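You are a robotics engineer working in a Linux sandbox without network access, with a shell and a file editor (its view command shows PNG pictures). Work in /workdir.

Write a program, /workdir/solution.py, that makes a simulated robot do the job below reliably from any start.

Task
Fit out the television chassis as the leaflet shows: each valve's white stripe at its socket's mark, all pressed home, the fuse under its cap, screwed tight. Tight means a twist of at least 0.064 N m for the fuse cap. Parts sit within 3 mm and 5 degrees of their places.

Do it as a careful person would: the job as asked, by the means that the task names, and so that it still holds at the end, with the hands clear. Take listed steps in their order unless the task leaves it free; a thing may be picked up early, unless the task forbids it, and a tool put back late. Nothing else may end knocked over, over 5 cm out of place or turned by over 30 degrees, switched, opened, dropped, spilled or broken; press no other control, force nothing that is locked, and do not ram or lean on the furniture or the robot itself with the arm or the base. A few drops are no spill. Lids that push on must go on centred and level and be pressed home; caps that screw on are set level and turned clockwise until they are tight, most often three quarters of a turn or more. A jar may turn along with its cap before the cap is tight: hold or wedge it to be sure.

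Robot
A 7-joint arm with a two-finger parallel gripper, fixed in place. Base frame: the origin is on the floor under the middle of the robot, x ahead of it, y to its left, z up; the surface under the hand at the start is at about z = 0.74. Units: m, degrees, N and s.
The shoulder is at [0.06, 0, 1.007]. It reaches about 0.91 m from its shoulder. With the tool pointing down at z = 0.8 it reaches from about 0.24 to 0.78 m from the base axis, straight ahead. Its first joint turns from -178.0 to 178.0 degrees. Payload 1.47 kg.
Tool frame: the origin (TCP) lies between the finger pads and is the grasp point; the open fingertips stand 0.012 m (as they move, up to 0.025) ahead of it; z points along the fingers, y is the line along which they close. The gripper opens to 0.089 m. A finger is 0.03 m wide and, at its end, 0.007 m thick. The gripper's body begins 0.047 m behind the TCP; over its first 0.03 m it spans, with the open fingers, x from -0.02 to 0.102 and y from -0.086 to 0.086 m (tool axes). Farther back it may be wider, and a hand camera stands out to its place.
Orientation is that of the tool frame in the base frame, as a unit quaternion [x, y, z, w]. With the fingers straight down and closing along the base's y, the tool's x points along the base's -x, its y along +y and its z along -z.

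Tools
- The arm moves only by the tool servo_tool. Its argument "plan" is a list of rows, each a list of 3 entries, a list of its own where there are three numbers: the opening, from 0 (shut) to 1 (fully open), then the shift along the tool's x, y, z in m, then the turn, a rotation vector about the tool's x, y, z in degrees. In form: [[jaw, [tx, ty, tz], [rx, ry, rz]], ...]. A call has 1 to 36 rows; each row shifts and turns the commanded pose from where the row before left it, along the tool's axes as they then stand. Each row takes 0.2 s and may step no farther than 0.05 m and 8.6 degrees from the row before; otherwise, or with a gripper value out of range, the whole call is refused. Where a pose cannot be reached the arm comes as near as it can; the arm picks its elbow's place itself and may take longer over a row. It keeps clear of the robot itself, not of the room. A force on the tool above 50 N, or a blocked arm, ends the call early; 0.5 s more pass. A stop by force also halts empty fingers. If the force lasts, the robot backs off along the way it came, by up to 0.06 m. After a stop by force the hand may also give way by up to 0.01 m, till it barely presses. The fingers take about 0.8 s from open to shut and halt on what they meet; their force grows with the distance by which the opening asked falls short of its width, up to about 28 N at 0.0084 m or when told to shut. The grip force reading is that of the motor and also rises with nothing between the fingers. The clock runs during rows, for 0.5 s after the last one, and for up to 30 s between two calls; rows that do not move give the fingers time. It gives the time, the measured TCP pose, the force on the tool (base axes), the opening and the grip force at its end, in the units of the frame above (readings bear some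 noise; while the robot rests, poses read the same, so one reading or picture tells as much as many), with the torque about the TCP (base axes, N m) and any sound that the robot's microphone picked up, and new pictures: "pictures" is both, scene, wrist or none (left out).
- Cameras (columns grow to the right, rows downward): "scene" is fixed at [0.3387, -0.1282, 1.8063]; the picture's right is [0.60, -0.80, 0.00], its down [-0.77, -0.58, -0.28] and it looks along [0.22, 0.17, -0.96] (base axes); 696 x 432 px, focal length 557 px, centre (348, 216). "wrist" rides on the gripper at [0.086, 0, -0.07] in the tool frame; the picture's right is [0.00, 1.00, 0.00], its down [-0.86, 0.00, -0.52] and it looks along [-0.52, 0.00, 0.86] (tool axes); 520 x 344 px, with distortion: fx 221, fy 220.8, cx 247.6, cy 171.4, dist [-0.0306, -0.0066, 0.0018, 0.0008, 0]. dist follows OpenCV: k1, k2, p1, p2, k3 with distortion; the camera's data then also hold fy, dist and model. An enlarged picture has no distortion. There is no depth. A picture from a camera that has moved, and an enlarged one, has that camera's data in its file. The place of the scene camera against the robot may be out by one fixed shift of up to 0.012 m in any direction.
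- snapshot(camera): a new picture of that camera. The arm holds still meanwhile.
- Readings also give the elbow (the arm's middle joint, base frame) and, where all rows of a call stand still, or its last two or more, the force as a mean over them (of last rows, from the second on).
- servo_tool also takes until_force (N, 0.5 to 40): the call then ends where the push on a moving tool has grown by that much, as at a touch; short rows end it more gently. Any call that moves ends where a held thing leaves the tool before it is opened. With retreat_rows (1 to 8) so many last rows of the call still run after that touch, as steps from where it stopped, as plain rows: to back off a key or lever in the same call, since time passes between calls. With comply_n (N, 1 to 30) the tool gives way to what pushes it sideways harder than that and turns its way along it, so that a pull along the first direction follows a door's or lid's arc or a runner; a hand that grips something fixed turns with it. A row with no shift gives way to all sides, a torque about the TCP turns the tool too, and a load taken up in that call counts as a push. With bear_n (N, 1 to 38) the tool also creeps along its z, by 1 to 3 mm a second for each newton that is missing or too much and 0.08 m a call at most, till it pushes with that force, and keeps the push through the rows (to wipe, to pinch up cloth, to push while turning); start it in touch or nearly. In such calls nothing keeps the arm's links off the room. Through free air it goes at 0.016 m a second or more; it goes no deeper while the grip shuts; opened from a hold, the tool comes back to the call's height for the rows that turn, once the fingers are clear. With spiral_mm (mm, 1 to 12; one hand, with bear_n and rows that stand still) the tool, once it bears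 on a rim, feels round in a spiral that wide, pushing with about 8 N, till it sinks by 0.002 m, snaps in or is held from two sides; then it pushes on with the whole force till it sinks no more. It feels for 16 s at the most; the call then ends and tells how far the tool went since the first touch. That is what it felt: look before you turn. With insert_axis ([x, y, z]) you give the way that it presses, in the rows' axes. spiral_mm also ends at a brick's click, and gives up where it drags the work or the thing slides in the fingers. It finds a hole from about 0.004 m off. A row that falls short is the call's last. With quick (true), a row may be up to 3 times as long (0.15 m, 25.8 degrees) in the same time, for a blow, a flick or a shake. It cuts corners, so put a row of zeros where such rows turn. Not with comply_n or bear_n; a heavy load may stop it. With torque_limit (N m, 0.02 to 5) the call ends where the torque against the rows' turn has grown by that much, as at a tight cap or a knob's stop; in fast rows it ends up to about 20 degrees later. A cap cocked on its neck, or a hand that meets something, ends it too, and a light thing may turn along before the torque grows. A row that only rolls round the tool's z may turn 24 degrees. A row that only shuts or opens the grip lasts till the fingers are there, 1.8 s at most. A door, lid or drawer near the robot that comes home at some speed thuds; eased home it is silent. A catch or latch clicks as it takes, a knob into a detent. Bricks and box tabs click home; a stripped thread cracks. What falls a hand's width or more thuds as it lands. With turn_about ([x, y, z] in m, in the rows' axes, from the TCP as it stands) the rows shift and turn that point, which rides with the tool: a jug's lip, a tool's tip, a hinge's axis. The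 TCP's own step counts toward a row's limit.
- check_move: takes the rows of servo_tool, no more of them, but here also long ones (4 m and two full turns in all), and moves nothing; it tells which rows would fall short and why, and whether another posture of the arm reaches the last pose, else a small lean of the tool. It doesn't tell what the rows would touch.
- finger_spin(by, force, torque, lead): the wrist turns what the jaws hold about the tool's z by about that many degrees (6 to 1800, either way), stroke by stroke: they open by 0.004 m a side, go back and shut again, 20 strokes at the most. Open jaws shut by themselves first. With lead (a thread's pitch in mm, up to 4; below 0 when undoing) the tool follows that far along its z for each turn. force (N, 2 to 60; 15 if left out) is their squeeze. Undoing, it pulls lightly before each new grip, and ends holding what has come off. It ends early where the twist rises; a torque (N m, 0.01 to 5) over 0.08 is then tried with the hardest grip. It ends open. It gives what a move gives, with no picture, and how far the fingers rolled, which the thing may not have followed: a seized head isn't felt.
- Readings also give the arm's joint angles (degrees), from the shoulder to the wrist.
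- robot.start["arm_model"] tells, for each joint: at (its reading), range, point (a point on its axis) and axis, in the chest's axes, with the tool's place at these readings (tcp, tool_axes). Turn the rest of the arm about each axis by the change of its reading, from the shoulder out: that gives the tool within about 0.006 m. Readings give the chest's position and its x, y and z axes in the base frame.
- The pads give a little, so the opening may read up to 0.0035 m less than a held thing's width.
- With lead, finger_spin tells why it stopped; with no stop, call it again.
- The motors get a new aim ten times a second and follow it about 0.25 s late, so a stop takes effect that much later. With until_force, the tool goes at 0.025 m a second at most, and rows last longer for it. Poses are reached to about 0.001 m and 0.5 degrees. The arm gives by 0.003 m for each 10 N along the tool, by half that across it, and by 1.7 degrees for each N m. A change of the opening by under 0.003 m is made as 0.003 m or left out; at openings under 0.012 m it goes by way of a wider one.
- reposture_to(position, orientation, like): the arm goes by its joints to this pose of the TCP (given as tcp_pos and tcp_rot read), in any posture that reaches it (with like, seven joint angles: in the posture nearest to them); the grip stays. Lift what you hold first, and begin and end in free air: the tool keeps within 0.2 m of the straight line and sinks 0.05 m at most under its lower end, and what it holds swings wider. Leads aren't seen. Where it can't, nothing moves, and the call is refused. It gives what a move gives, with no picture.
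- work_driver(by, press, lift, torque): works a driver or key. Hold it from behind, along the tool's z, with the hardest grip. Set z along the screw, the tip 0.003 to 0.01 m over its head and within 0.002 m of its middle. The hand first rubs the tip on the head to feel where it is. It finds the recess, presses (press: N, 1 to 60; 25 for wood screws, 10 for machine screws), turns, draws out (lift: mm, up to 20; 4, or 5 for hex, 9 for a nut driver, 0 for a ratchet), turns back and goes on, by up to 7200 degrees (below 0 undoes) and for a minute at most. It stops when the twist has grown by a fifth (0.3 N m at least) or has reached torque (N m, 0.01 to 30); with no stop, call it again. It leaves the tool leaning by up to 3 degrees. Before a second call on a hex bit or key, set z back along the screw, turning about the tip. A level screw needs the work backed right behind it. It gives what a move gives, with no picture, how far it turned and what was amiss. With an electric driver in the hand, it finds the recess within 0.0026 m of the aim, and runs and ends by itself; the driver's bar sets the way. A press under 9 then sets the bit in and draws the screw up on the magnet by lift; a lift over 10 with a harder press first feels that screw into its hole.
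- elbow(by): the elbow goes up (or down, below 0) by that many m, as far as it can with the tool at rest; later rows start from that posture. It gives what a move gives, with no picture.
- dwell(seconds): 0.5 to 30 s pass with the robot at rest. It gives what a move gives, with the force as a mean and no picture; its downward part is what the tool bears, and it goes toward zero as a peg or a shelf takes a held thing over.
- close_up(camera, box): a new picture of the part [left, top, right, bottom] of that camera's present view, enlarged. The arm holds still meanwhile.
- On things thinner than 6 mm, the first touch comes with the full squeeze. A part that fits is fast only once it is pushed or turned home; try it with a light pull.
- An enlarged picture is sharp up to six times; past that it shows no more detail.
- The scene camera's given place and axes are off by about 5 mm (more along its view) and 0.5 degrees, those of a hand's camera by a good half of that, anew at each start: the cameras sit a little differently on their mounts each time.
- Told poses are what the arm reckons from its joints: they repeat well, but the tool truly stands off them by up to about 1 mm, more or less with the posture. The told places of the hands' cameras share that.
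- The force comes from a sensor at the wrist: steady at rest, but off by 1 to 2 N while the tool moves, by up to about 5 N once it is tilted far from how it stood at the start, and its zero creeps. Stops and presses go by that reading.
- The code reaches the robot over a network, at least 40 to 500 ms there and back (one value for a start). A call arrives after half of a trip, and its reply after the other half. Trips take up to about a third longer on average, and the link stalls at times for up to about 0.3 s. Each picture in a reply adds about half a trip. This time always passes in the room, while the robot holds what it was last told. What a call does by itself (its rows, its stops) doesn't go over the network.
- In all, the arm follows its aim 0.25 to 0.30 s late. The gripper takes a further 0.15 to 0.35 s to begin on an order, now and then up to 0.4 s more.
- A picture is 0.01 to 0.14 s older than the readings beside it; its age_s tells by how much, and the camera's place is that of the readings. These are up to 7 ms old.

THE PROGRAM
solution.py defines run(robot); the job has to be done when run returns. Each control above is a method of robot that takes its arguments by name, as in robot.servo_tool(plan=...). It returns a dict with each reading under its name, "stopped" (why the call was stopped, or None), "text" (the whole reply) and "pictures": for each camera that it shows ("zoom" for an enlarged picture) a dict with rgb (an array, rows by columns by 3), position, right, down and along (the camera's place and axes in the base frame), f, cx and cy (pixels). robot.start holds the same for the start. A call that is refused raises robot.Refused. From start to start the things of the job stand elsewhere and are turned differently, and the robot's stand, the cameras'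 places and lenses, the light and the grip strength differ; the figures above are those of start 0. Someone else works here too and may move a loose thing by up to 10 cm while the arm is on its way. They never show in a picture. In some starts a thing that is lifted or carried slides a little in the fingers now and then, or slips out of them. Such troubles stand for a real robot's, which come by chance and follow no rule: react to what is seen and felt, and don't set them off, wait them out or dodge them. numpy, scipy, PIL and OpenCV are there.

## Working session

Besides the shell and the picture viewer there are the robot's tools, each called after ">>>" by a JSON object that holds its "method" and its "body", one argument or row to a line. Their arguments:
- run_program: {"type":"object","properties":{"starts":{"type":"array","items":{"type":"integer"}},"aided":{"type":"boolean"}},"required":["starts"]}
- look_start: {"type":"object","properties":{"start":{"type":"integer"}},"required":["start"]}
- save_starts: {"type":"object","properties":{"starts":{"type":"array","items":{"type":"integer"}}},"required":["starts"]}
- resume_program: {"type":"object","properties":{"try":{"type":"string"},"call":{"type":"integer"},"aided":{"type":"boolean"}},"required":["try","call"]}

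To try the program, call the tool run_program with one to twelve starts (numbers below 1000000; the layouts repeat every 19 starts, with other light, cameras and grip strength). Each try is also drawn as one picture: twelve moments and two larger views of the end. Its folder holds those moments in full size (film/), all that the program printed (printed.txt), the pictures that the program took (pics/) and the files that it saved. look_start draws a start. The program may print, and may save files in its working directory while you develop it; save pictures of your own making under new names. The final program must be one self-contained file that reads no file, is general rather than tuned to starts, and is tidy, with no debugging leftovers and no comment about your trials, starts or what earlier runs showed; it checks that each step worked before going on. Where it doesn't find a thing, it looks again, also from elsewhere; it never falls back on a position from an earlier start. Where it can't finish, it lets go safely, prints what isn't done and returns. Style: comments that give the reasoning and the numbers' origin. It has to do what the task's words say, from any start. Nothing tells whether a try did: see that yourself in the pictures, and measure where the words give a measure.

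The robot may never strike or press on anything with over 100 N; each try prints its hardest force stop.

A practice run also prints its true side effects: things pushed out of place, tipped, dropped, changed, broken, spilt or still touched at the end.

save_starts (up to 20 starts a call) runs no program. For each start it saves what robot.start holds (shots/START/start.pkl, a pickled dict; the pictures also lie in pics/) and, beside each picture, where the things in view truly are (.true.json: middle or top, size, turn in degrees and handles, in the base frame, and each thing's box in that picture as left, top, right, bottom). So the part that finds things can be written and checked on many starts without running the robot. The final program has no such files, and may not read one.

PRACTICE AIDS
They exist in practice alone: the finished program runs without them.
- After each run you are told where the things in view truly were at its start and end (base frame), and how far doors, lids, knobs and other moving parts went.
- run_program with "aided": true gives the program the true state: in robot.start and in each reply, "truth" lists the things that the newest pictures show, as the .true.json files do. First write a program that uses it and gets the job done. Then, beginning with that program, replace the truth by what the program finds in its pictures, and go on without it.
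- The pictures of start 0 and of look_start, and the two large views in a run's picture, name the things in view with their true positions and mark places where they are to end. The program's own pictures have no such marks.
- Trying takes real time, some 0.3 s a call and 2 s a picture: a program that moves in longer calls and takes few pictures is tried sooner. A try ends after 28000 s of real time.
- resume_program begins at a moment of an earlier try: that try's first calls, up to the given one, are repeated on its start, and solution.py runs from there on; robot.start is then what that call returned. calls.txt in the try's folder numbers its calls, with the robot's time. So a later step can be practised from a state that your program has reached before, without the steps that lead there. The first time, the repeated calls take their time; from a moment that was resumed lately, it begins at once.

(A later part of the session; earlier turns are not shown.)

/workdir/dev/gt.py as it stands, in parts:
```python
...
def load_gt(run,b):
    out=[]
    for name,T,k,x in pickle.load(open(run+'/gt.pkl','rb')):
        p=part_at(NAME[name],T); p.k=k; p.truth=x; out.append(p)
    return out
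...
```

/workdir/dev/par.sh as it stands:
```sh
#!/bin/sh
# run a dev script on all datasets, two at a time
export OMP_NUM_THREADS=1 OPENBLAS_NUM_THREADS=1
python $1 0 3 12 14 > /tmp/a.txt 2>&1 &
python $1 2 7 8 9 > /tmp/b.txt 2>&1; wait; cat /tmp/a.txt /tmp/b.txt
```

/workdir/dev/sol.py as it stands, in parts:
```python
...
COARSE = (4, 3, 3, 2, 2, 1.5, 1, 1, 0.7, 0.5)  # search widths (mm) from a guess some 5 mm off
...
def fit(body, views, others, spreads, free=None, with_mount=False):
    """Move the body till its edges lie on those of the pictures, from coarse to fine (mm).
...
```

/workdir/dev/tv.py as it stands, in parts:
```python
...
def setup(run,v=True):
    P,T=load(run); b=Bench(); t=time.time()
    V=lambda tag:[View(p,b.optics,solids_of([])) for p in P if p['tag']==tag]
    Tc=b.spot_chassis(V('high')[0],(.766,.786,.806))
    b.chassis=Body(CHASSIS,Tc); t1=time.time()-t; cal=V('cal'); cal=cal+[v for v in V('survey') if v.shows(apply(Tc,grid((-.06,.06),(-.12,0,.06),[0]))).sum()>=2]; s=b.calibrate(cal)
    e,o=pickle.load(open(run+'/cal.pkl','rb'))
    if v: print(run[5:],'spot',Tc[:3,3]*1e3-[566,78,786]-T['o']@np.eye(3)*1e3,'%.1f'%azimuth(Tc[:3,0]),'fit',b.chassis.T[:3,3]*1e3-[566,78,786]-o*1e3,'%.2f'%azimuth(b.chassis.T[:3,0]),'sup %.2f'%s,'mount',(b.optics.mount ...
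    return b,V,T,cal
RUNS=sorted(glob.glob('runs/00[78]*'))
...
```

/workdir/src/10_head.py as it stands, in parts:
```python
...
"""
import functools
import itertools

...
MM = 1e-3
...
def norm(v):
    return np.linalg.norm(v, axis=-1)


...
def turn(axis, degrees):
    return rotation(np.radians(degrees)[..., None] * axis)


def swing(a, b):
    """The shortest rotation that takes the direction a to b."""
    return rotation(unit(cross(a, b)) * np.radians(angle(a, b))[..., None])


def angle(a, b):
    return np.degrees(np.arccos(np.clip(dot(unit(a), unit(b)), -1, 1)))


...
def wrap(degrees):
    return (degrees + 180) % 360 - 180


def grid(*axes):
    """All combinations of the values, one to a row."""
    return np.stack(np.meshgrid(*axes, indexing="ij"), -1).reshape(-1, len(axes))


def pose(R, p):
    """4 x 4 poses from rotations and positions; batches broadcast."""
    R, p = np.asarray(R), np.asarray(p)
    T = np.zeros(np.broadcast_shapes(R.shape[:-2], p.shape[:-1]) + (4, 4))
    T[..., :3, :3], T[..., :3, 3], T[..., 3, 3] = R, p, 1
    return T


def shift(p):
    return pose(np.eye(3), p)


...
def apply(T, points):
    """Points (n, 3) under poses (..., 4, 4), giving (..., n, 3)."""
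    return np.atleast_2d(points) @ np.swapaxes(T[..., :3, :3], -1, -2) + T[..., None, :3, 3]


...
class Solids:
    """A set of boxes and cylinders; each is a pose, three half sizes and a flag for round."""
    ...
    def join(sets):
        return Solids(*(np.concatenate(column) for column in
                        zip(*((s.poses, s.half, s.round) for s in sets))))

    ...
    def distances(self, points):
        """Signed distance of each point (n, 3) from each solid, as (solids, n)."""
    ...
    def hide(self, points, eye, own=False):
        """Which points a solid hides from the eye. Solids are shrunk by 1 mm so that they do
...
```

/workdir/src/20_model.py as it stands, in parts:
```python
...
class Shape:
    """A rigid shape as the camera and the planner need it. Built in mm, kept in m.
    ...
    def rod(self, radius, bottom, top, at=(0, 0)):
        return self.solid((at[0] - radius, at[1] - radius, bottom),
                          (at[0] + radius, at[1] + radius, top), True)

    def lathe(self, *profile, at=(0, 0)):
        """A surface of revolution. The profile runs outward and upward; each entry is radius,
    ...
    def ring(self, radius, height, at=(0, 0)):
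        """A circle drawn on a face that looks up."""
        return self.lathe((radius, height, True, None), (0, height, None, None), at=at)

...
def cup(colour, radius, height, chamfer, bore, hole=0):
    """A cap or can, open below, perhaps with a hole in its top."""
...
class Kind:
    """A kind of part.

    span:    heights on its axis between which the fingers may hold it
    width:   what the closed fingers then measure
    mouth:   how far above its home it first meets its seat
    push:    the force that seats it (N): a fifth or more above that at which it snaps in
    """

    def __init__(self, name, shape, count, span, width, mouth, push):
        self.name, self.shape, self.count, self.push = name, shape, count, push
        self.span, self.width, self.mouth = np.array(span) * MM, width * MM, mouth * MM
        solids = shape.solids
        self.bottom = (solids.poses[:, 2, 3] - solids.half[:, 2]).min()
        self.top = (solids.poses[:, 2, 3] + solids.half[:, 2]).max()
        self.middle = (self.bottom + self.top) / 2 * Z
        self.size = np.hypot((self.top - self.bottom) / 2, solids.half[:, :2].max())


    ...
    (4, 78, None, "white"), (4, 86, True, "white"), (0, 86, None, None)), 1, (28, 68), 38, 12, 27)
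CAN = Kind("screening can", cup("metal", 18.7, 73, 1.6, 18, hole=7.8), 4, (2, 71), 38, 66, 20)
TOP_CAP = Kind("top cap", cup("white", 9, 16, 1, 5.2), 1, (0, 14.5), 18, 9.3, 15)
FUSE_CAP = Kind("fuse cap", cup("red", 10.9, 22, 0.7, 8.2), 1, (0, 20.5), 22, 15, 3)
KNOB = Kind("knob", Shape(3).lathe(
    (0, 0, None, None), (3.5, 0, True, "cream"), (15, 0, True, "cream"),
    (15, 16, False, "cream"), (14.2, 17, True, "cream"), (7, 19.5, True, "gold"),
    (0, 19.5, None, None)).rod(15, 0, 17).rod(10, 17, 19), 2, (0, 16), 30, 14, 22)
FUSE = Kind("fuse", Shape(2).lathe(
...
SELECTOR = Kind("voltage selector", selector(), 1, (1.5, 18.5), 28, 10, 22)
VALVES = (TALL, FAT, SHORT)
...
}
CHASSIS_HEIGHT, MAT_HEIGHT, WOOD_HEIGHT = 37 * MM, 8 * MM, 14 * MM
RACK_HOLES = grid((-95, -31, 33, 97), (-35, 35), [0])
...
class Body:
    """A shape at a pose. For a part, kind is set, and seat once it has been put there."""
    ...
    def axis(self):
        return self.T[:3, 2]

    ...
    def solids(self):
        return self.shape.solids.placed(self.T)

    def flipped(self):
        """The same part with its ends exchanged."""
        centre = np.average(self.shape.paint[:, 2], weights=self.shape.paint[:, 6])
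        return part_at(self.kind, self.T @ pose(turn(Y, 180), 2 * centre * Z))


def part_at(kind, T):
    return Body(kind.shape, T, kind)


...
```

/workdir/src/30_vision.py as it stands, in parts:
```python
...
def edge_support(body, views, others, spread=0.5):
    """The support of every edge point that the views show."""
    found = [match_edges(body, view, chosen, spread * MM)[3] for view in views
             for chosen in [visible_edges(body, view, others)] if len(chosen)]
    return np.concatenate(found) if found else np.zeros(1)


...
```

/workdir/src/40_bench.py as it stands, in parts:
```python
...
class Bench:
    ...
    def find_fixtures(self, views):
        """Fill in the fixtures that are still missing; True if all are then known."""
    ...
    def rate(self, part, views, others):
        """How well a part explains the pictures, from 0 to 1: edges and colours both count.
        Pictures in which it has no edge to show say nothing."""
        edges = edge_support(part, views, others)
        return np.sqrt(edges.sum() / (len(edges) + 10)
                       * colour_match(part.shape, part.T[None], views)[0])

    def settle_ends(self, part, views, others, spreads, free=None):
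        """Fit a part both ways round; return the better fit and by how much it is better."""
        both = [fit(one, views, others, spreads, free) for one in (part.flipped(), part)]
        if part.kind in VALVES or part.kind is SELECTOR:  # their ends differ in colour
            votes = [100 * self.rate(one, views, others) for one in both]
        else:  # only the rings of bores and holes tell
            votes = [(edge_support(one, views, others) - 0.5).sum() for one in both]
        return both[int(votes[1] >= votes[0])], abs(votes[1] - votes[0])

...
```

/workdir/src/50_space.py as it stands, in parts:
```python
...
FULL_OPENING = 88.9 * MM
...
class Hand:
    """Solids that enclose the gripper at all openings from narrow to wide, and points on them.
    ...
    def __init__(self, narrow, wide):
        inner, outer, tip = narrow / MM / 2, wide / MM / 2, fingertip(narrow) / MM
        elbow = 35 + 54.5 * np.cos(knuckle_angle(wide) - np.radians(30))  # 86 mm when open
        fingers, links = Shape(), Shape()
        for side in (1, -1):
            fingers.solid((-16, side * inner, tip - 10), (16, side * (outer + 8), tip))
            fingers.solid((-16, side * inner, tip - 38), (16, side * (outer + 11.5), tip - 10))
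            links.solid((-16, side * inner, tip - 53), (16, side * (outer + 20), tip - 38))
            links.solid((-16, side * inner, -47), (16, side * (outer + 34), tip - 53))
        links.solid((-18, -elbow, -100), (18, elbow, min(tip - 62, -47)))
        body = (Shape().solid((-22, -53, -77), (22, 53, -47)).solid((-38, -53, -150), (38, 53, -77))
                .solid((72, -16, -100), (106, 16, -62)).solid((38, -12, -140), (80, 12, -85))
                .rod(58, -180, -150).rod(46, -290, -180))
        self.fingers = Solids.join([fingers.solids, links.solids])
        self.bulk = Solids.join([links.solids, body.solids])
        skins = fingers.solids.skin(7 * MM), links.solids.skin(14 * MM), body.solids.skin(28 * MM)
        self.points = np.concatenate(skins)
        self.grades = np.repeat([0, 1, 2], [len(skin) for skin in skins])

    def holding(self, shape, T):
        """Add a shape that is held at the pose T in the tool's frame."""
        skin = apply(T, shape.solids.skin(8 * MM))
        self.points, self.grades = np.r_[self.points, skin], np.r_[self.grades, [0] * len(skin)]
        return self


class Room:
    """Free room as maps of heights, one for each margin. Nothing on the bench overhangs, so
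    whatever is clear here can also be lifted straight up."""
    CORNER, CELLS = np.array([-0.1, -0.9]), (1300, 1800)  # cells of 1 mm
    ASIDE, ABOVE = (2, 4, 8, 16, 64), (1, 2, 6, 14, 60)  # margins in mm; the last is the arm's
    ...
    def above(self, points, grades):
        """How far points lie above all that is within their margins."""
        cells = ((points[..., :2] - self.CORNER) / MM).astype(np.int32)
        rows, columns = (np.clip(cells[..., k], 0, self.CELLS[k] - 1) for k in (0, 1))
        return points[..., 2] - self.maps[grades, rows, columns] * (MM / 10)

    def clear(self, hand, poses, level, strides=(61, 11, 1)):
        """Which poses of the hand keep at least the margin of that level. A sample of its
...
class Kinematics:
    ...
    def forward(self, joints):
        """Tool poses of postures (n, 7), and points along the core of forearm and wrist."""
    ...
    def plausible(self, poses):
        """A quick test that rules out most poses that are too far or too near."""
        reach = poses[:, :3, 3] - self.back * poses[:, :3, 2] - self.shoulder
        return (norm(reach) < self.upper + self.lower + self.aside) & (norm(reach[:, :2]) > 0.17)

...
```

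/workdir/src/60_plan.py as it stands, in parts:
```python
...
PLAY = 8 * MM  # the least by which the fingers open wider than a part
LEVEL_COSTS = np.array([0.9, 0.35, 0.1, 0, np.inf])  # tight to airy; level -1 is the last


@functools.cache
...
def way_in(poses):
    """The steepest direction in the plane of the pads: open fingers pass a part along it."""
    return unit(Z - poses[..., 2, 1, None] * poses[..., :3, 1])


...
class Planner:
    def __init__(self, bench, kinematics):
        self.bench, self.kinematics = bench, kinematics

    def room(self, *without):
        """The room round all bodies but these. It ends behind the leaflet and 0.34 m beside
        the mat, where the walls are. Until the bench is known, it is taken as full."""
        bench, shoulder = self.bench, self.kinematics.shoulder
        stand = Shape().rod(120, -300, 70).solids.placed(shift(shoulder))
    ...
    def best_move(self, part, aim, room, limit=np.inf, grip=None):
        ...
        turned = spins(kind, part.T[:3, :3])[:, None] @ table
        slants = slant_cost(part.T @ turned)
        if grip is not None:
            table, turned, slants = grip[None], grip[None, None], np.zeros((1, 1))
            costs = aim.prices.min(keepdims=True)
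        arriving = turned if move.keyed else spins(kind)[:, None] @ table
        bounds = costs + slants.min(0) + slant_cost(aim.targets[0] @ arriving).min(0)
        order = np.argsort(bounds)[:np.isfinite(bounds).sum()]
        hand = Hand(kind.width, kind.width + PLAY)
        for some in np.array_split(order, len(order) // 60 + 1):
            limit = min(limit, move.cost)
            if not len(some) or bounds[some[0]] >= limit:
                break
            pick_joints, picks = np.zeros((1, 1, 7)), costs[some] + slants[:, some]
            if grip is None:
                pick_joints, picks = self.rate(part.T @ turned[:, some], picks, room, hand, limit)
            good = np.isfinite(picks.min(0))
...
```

View /workdir/start0/pics/000_scene.png

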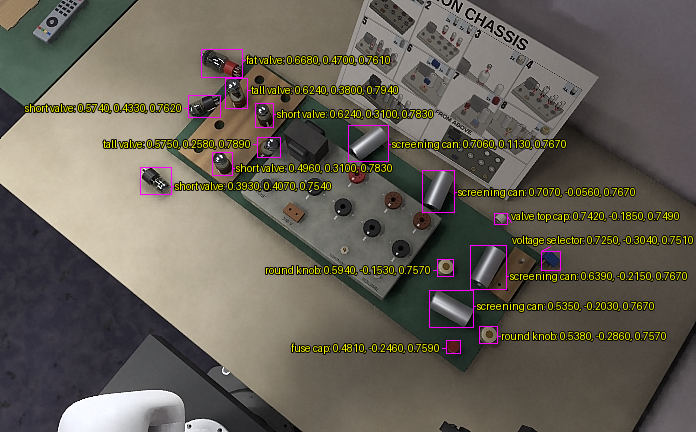

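```bash
cd /workdir && python - <<'E'
import re
p='src/60_plan.py'; s=open(p).read()
s+='''
    def viewpoint(self, place, wish, radius, distances, camera, joints, part=None, facing=None):
        """A tool pose and posture from which the camera sees a place, or None.

        wish is the direction toward the camera, facing the heading of the tool's x if that
        matters. What lies within radius of the place should show above the fingers: between
        -7 and 40 degrees off the tool's axis. Directions cost by how much of the part is hidden.
        """
        tilts, turns = grid(np.arange(0, 71, 10), np.arange(0, 360, 15)).T
        directions = np.r_[[wish], turn(Z, turns) @ turn(Y, tilts) @ Z]
        directions = np.unique(directions[angle(directions, wish) < 36].round(6), axis=0)
        costs = (angle(directions, wish) / 16) ** 2
        if part:
            skin, others = part.solids.skin(0.01), self.bench.solids(part)
            for k, direction in enumerate(directions):
                front = skin[(skin - part.middle) @ direction > -0.2 * part.kind.size]
                costs[k] += 6 * others.hide(front, place + distances[0] * direction).mean()
        half = min(np.degrees(np.arctan(radius / distances[0])), 23.5)
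        k, distance, ray, roll = grid(np.arange(len(directions)), distances,
                                      np.linspace(half - 7, 40 - half, 3), np.arange(0, 360, 15)).T
        k = k.astype(int)
        R = swing(Z, directions)[k] @ turn(Z, roll) @ turn(X, 180) @ turn(Y, ray)
        poses = pose(R, place + distance[:, None] * directions[k]) @ shift(-camera[:3, 3])
        costs = costs[k] + 10 * (distance - distances[0]) + (angle(R[:, :, 2], -Z) / 70) ** 2
        if facing is not None:
            costs += (wrap(roll - facing) / 40) ** 2
        room, hand, best, least = self.room(), hand_for(FULL_OPENING), None, np.inf
        order = np.argsort(costs)
        for some in np.array_split(order, len(order) // 700 + 1):
            if costs[some[0]] > least - 0.3:
                break
            some = some[self.kinematics.plausible(poses[some])]
            postures, extra = self.kinematics.postures(poses[some], room, joints)
            totals = costs[some] + extra
            good = np.flatnonzero(totals < least)
            good = good[room.clear(hand, poses[some[good]], Room.AIRY)]
            if len(good):
                k = good[totals[good].argmin()]
                best, least = (poses[some[k]], postures[k]), totals[k]
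        return best

    def way_out(self, tool, joints, room, hand):
        """The nearest pose on the way up from this one that is well clear, or else the
        clearest that the arm reaches, and its posture."""
        poses = shift(np.arange(0, 0.2, 0.005)[:, None] * way_in(tool)) @ tool
        postures, costs = self.kinematics.postures(poses, room, joints)
        steps = np.abs(np.diff(postures, axis=0, prepend=postures[:1])).max(1)
        reached = np.logical_and.accumulate(np.isfinite(costs) & (steps < 10)).sum()
        if not reached:
            return tool, joints
        levels = room.level(hand, poses[:reached])
        k = min(levels.argmax() + 1, reached - 1) if levels.max() >= 0 else reached - 1
        return poses[k], postures[k]

    def route(self, start, end, room, hand):
        """Postures to go through, straight in the joints, from start to end; None if there is
        no way. Where the straight way is blocked, the arm rises at one end or both."""
        def leg(a, b, level):
            poses, core = self.kinematics.forward(np.linspace(a, b, int(np.abs(b - a).max()) + 3))
            if level >= 0 and not (room.clear(hand, poses, level).all()
                                   and room.above(core, Room.ARM).min() > -0.02):
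                return None
            # reposture_to takes another way if the tool would stray 0.2 m or sink 0.05 m.
            tips = poses[:, :3, 3]
            if (norm(tips - np.linspace(tips[0], tips[-1], len(tips))).max() > 0.12
                    or tips[:, 2].min() < tips[[0, -1], 2].min() - 0.03):
                return leg(a, (a + b) / 2, -1) + leg((a + b) / 2, b, -1)
            return [b] if np.abs(b - a).max() > 0 else []

        def raised(joints):
            level = room.level(hand, self.kinematics.forward(joints[None])[0])[0]
            for second, fourth in RISES:
                high = joints + [0, second, 0, fourth, 0, 0, 0]
                if (high > self.kinematics.low - 5).all() and leg(joints, high, level) is not None:
                    yield -second, high

        pairs = sorted(itertools.product(raised(start), raised(end)),
                       key=lambda pair: pair[0][0] + pair[1][0])
        for level in (Room.AIRY, Room.ROOMY):
            for (_, a), (_, b) in pairs:
                middle = leg(a, b, level)
                if middle is not None:
                    return leg(start, a, -1) + middle + leg(b, end, -1) or [end]
        return None
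'''
s=s.replace('''LEVEL_COSTS = np.array([0.9, 0.35, 0.1, 0, np.inf])  # tight to airy; level -1 is the last
''','''LEVEL_COSTS = np.array([0.9, 0.35, 0.1, 0, np.inf])  # tight to airy; level -1 is the last
RISES = (0, 0), (-5, 0), (-10, 0), (-12, 8), (-18, 0), (-24, 14), (-30, 0), (-42, 20)  # joints 2, 4
''')
s=s.replace("hand = Hand(kind.width, kind.width + PLAY)","hand = hand_for(kind.width, PLAY)")
s=s.replace('''        self.bench, self.kinematics = bench, kinematics

    def room(self, *without):
        """The room round all bodies but these. It ends behind the leaflet and 0.34 m beside
        the mat, where the walls are. Until the bench is known, it is taken as full."""
''','''        self.bench, self.kinematics = bench, kinematics

    def room(self, *without):
        """The room round all bodies but these. It ends behind the leaflet and 0.34 m beside
        the mat, where the walls are. Until the bench is known, it is taken as full."""
''')
open(p,'w').write(s)

p='src/50_space.py'; s=open(p).read()
s=s.replace('''    def holding(self, shape, T):
        """Add a shape that is held at the pose T in the tool's frame."""
        skin = apply(T, shape.solids.skin(8 * MM))
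        self.points, self.grades = np.r_[self.points, skin], np.r_[self.grades, [0] * len(skin)]
        return self
''','''    def holding(self, shape, T):
        """This hand with a shape held at the pose T in the tool's frame."""
        hand, skin = copy.copy(self), apply(T, shape.solids.skin(8 * MM))
        hand.points, hand.grades = np.r_[self.points, skin], np.r_[self.grades, [0] * len(skin)]
        return hand


@functools.cache
def hand_for(opening, play=0):
    return Hand(opening, min(opening + play, FULL_OPENING))
''')
s=s.replace('''        self.bulk = Solids.join([links.solids, body.solids])
''','')
open(p,'w').write(s)

p='src/10_head.py'; s=open(p).read()
s=s.replace("import functools\n","import copy\nimport functools\n")
open(p,'w').write(s)

p='src/20_model.py'; s=open(p).read()
s=s.replace('''    mouth:   how far above its home it first meets its seat
    push:    the force that seats it (N): a fifth or more above that at which it snaps in
    """

    def __init__(self, name, shape, count, span, width, mouth, push):
        self.name, self.shape, self.count, self.push = name, shape, count, push
''','''    mouth:   how far above its pressed place it would land on the rim of its seat
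    push:    the force that seats it (N): a fifth or more above that at which it snaps in
    ring:    radius and height of a circle that shows on one end only, if colours do not tell
    """

    def __init__(self, name, shape, count, span, width, mouth, push, ring=None):
        self.name, self.shape, self.count, self.push = name, shape, count, push
        self.ring = ring and Shape().lathe(
            *[(ring[0], ring[1], True, None), (0, ring[1], None, None)] if ring[1] else
            [(0, 0, None, None), (ring[0], 0, True, None)])
''')
s=s.replace('''CAN = Kind("screening can", cup("metal", 18.7, 73, 1.6, 18, hole=7.8), 4, (2, 71), 38, 66, 20)
TOP_CAP = Kind("top cap", cup("white", 9, 16, 1, 5.2), 1, (0, 14.5), 18, 9.3, 15)
FUSE_CAP = Kind("fuse cap", cup("red", 10.9, 22, 0.7, 8.2), 1, (0, 20.5), 22, 15, 3)
''','''CAN = Kind("screening can", cup("metal", 18.7, 73, 1.6, 18, hole=7.8), 4, (2, 71), 38, 11, 15,
           (7.8, 73))
TOP_CAP = Kind("top cap", cup("white", 9, 16, 1, 5.2), 1, (0, 14.5), 18, 9.3, 15, (5.2, 0))
FUSE_CAP = Kind("fuse cap", cup("red", 10.9, 22, 0.7, 8.2), 1, (0, 20.5), 22, 4.5, 3, (8.2, 0))
''')
s=s.replace(".rod(15, 0, 17).rod(10, 17, 19), 2, (0, 16), 30, 14, 22)",".rod(15, 0, 17).rod(10, 17, 19), 2, (0, 16), 30, 14, 22, (7, 19.5))")
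s=s.replace("CHASSIS_HEIGHT, MAT_HEIGHT","THREAD = 3.5 * MM  # how far the fuse cap sinks from its first touch till it is tight\nCHASSIS_HEIGHT, MAT_HEIGHT",1)
open(p,'w').write(s)

p='src/40_bench.py'; s=open(p).read()
s=s.replace('''        if part.kind in VALVES or part.kind is SELECTOR:  # their ends differ in colour
            votes = [100 * self.rate(one, views, others) for one in both]
        else:  # only the rings of bores and holes tell
            votes = [(edge_support(one, views, others) - 0.5).sum() for one in both]
''','''        if part.kind.ring:
            votes = [(edge_support(Body(part.kind.ring, one.T), views, others) - 0.45).sum()
                     for one in both]
        else:
            votes = [100 * self.rate(one, views, others) for one in both]
''')
open(p,'w').write(s)
E
./build.sh; cat > dev/t26.py <<'E'
from gt import *
for run in ([r for r in RUNS if r.split('start')[1] in sys.argv[1:]] or RUNS):
    b,V,T,cal=setup(run,False); S=V('survey'); b.find_fixtures(S); G=load_gt(run,b); b.parts=G; out=[]
    for g in G:
        if not g.kind.ring: continue
        vs=V('part%d'%g.k); o=b.solids(g)
        both=[fit(p,vs,o,COARSE[4:]) for p in (part_at(g.kind,g.T),g.flipped())]
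        e=[edge_support(Body(g.kind.ring,p.T),vs,o) for p in both]
        out.append('%s t%d %.2f/%d %.2f/%d'%(g.kind.name[-7:],g.truth['tilt'],e[0].mean(),len(e[0]),e[1].mean(),len(e[1])))
    print(run[-3:],' | '.join(sorted(out)))
E
dev/par.sh dev/t26.py
```

```text
rt0 ing can t90 0.57/19 0.00/1 | ing can t90 0.65/17 0.00/1 | ing can t90 0.71/19 0.00/1 | ing can t90 0.81/18 0.00/1 | knob t0 0.93/51 0.00/1 | knob t0 0.95/51 0.00/1 | top cap t86 0.53/22 0.00/1 | use cap t0 0.00/1 0.13/60
rt3 ing can t90 0.00/1 0.06/19 | ing can t90 0.00/1 0.08/19 | ing can t90 0.81/19 0.00/1 | ing can t98 0.00/1 0.19/36 | knob t0 0.88/51 0.00/1 | knob t0 0.97/51 0.00/1 | top cap t180 0.63/39 0.00/1
t12 ing can t0 0.82/57 0.00/1 | ing can t0 0.84/57 0.00/1 | ing can t90 0.00/1 0.12/19 | ing can t90 0.57/16 0.03/17 | knob t0 0.89/51 0.00/1 | knob t0 0.93/51 0.00/1 | top cap t0 0.00/1 0.05/39 | use cap t0 0.00/1 0.12/60
t14 ing can t0 0.84/57 0.00/1 | ing can t0 0.88/57 0.00/1 | ing can t90 0.00/1 0.15/19 | ing can t90 0.79/15 0.07/19 | knob t0 0.95/51 0.00/1 | knob t0 0.97/51 0.00/1 | top cap t0 0.00/1 0.05/39
rt2 ing can t0 0.82/57 0.00/1 | ing can t90 0.00/1 0.05/19 | ing can t90 0.00/1 0.07/19 | ing can t90 0.45/19 0.00/1 | knob t0 0.91/51 0.00/1 | knob t17 0.86/51 0.00/1 | top cap t0 0.00/1 0.03/39
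rt7 ing can t90 0.00/1 0.36/19 | ing can t90 0.57/16 0.29/19 | ing can t90 0.66/17 0.41/15 | ing can t90 0.68/15 0.12/19 | knob t0 0.94/51 0.00/1 | knob t0 0.95/51 0.00/1 | top cap t87 0.61/13 0.00/1 | use cap t89 0.73/20 0.00/1
rt8 ing can t0 0.83/57 0.00/1 | ing can t0 0.87/57 0.00/1 | ing can t0 0.90/57 0.00/1 | ing can t90 0.00/1 0.22/19 | knob t0 0.93/51 0.00/1 | knob t21 0.88/51 0.00/1 | top cap t0 0.00/1 0.05/39 | use cap t0 0.00/1 0.13/60
rt9 ing can t0 0.87/57 0.00/1 | ing can t0 0.88/57 0.00/1 | ing can t90 0.00/1 0.27/17 | ing can t90 0.00/1 0.28/19 | knob t0 0.94/51 0.00/1 | knob t0 0.96/51 0.00/1 | top cap t0 0.00/1 0.05/39 | use cap t0 0.00/1 0.15/60
```

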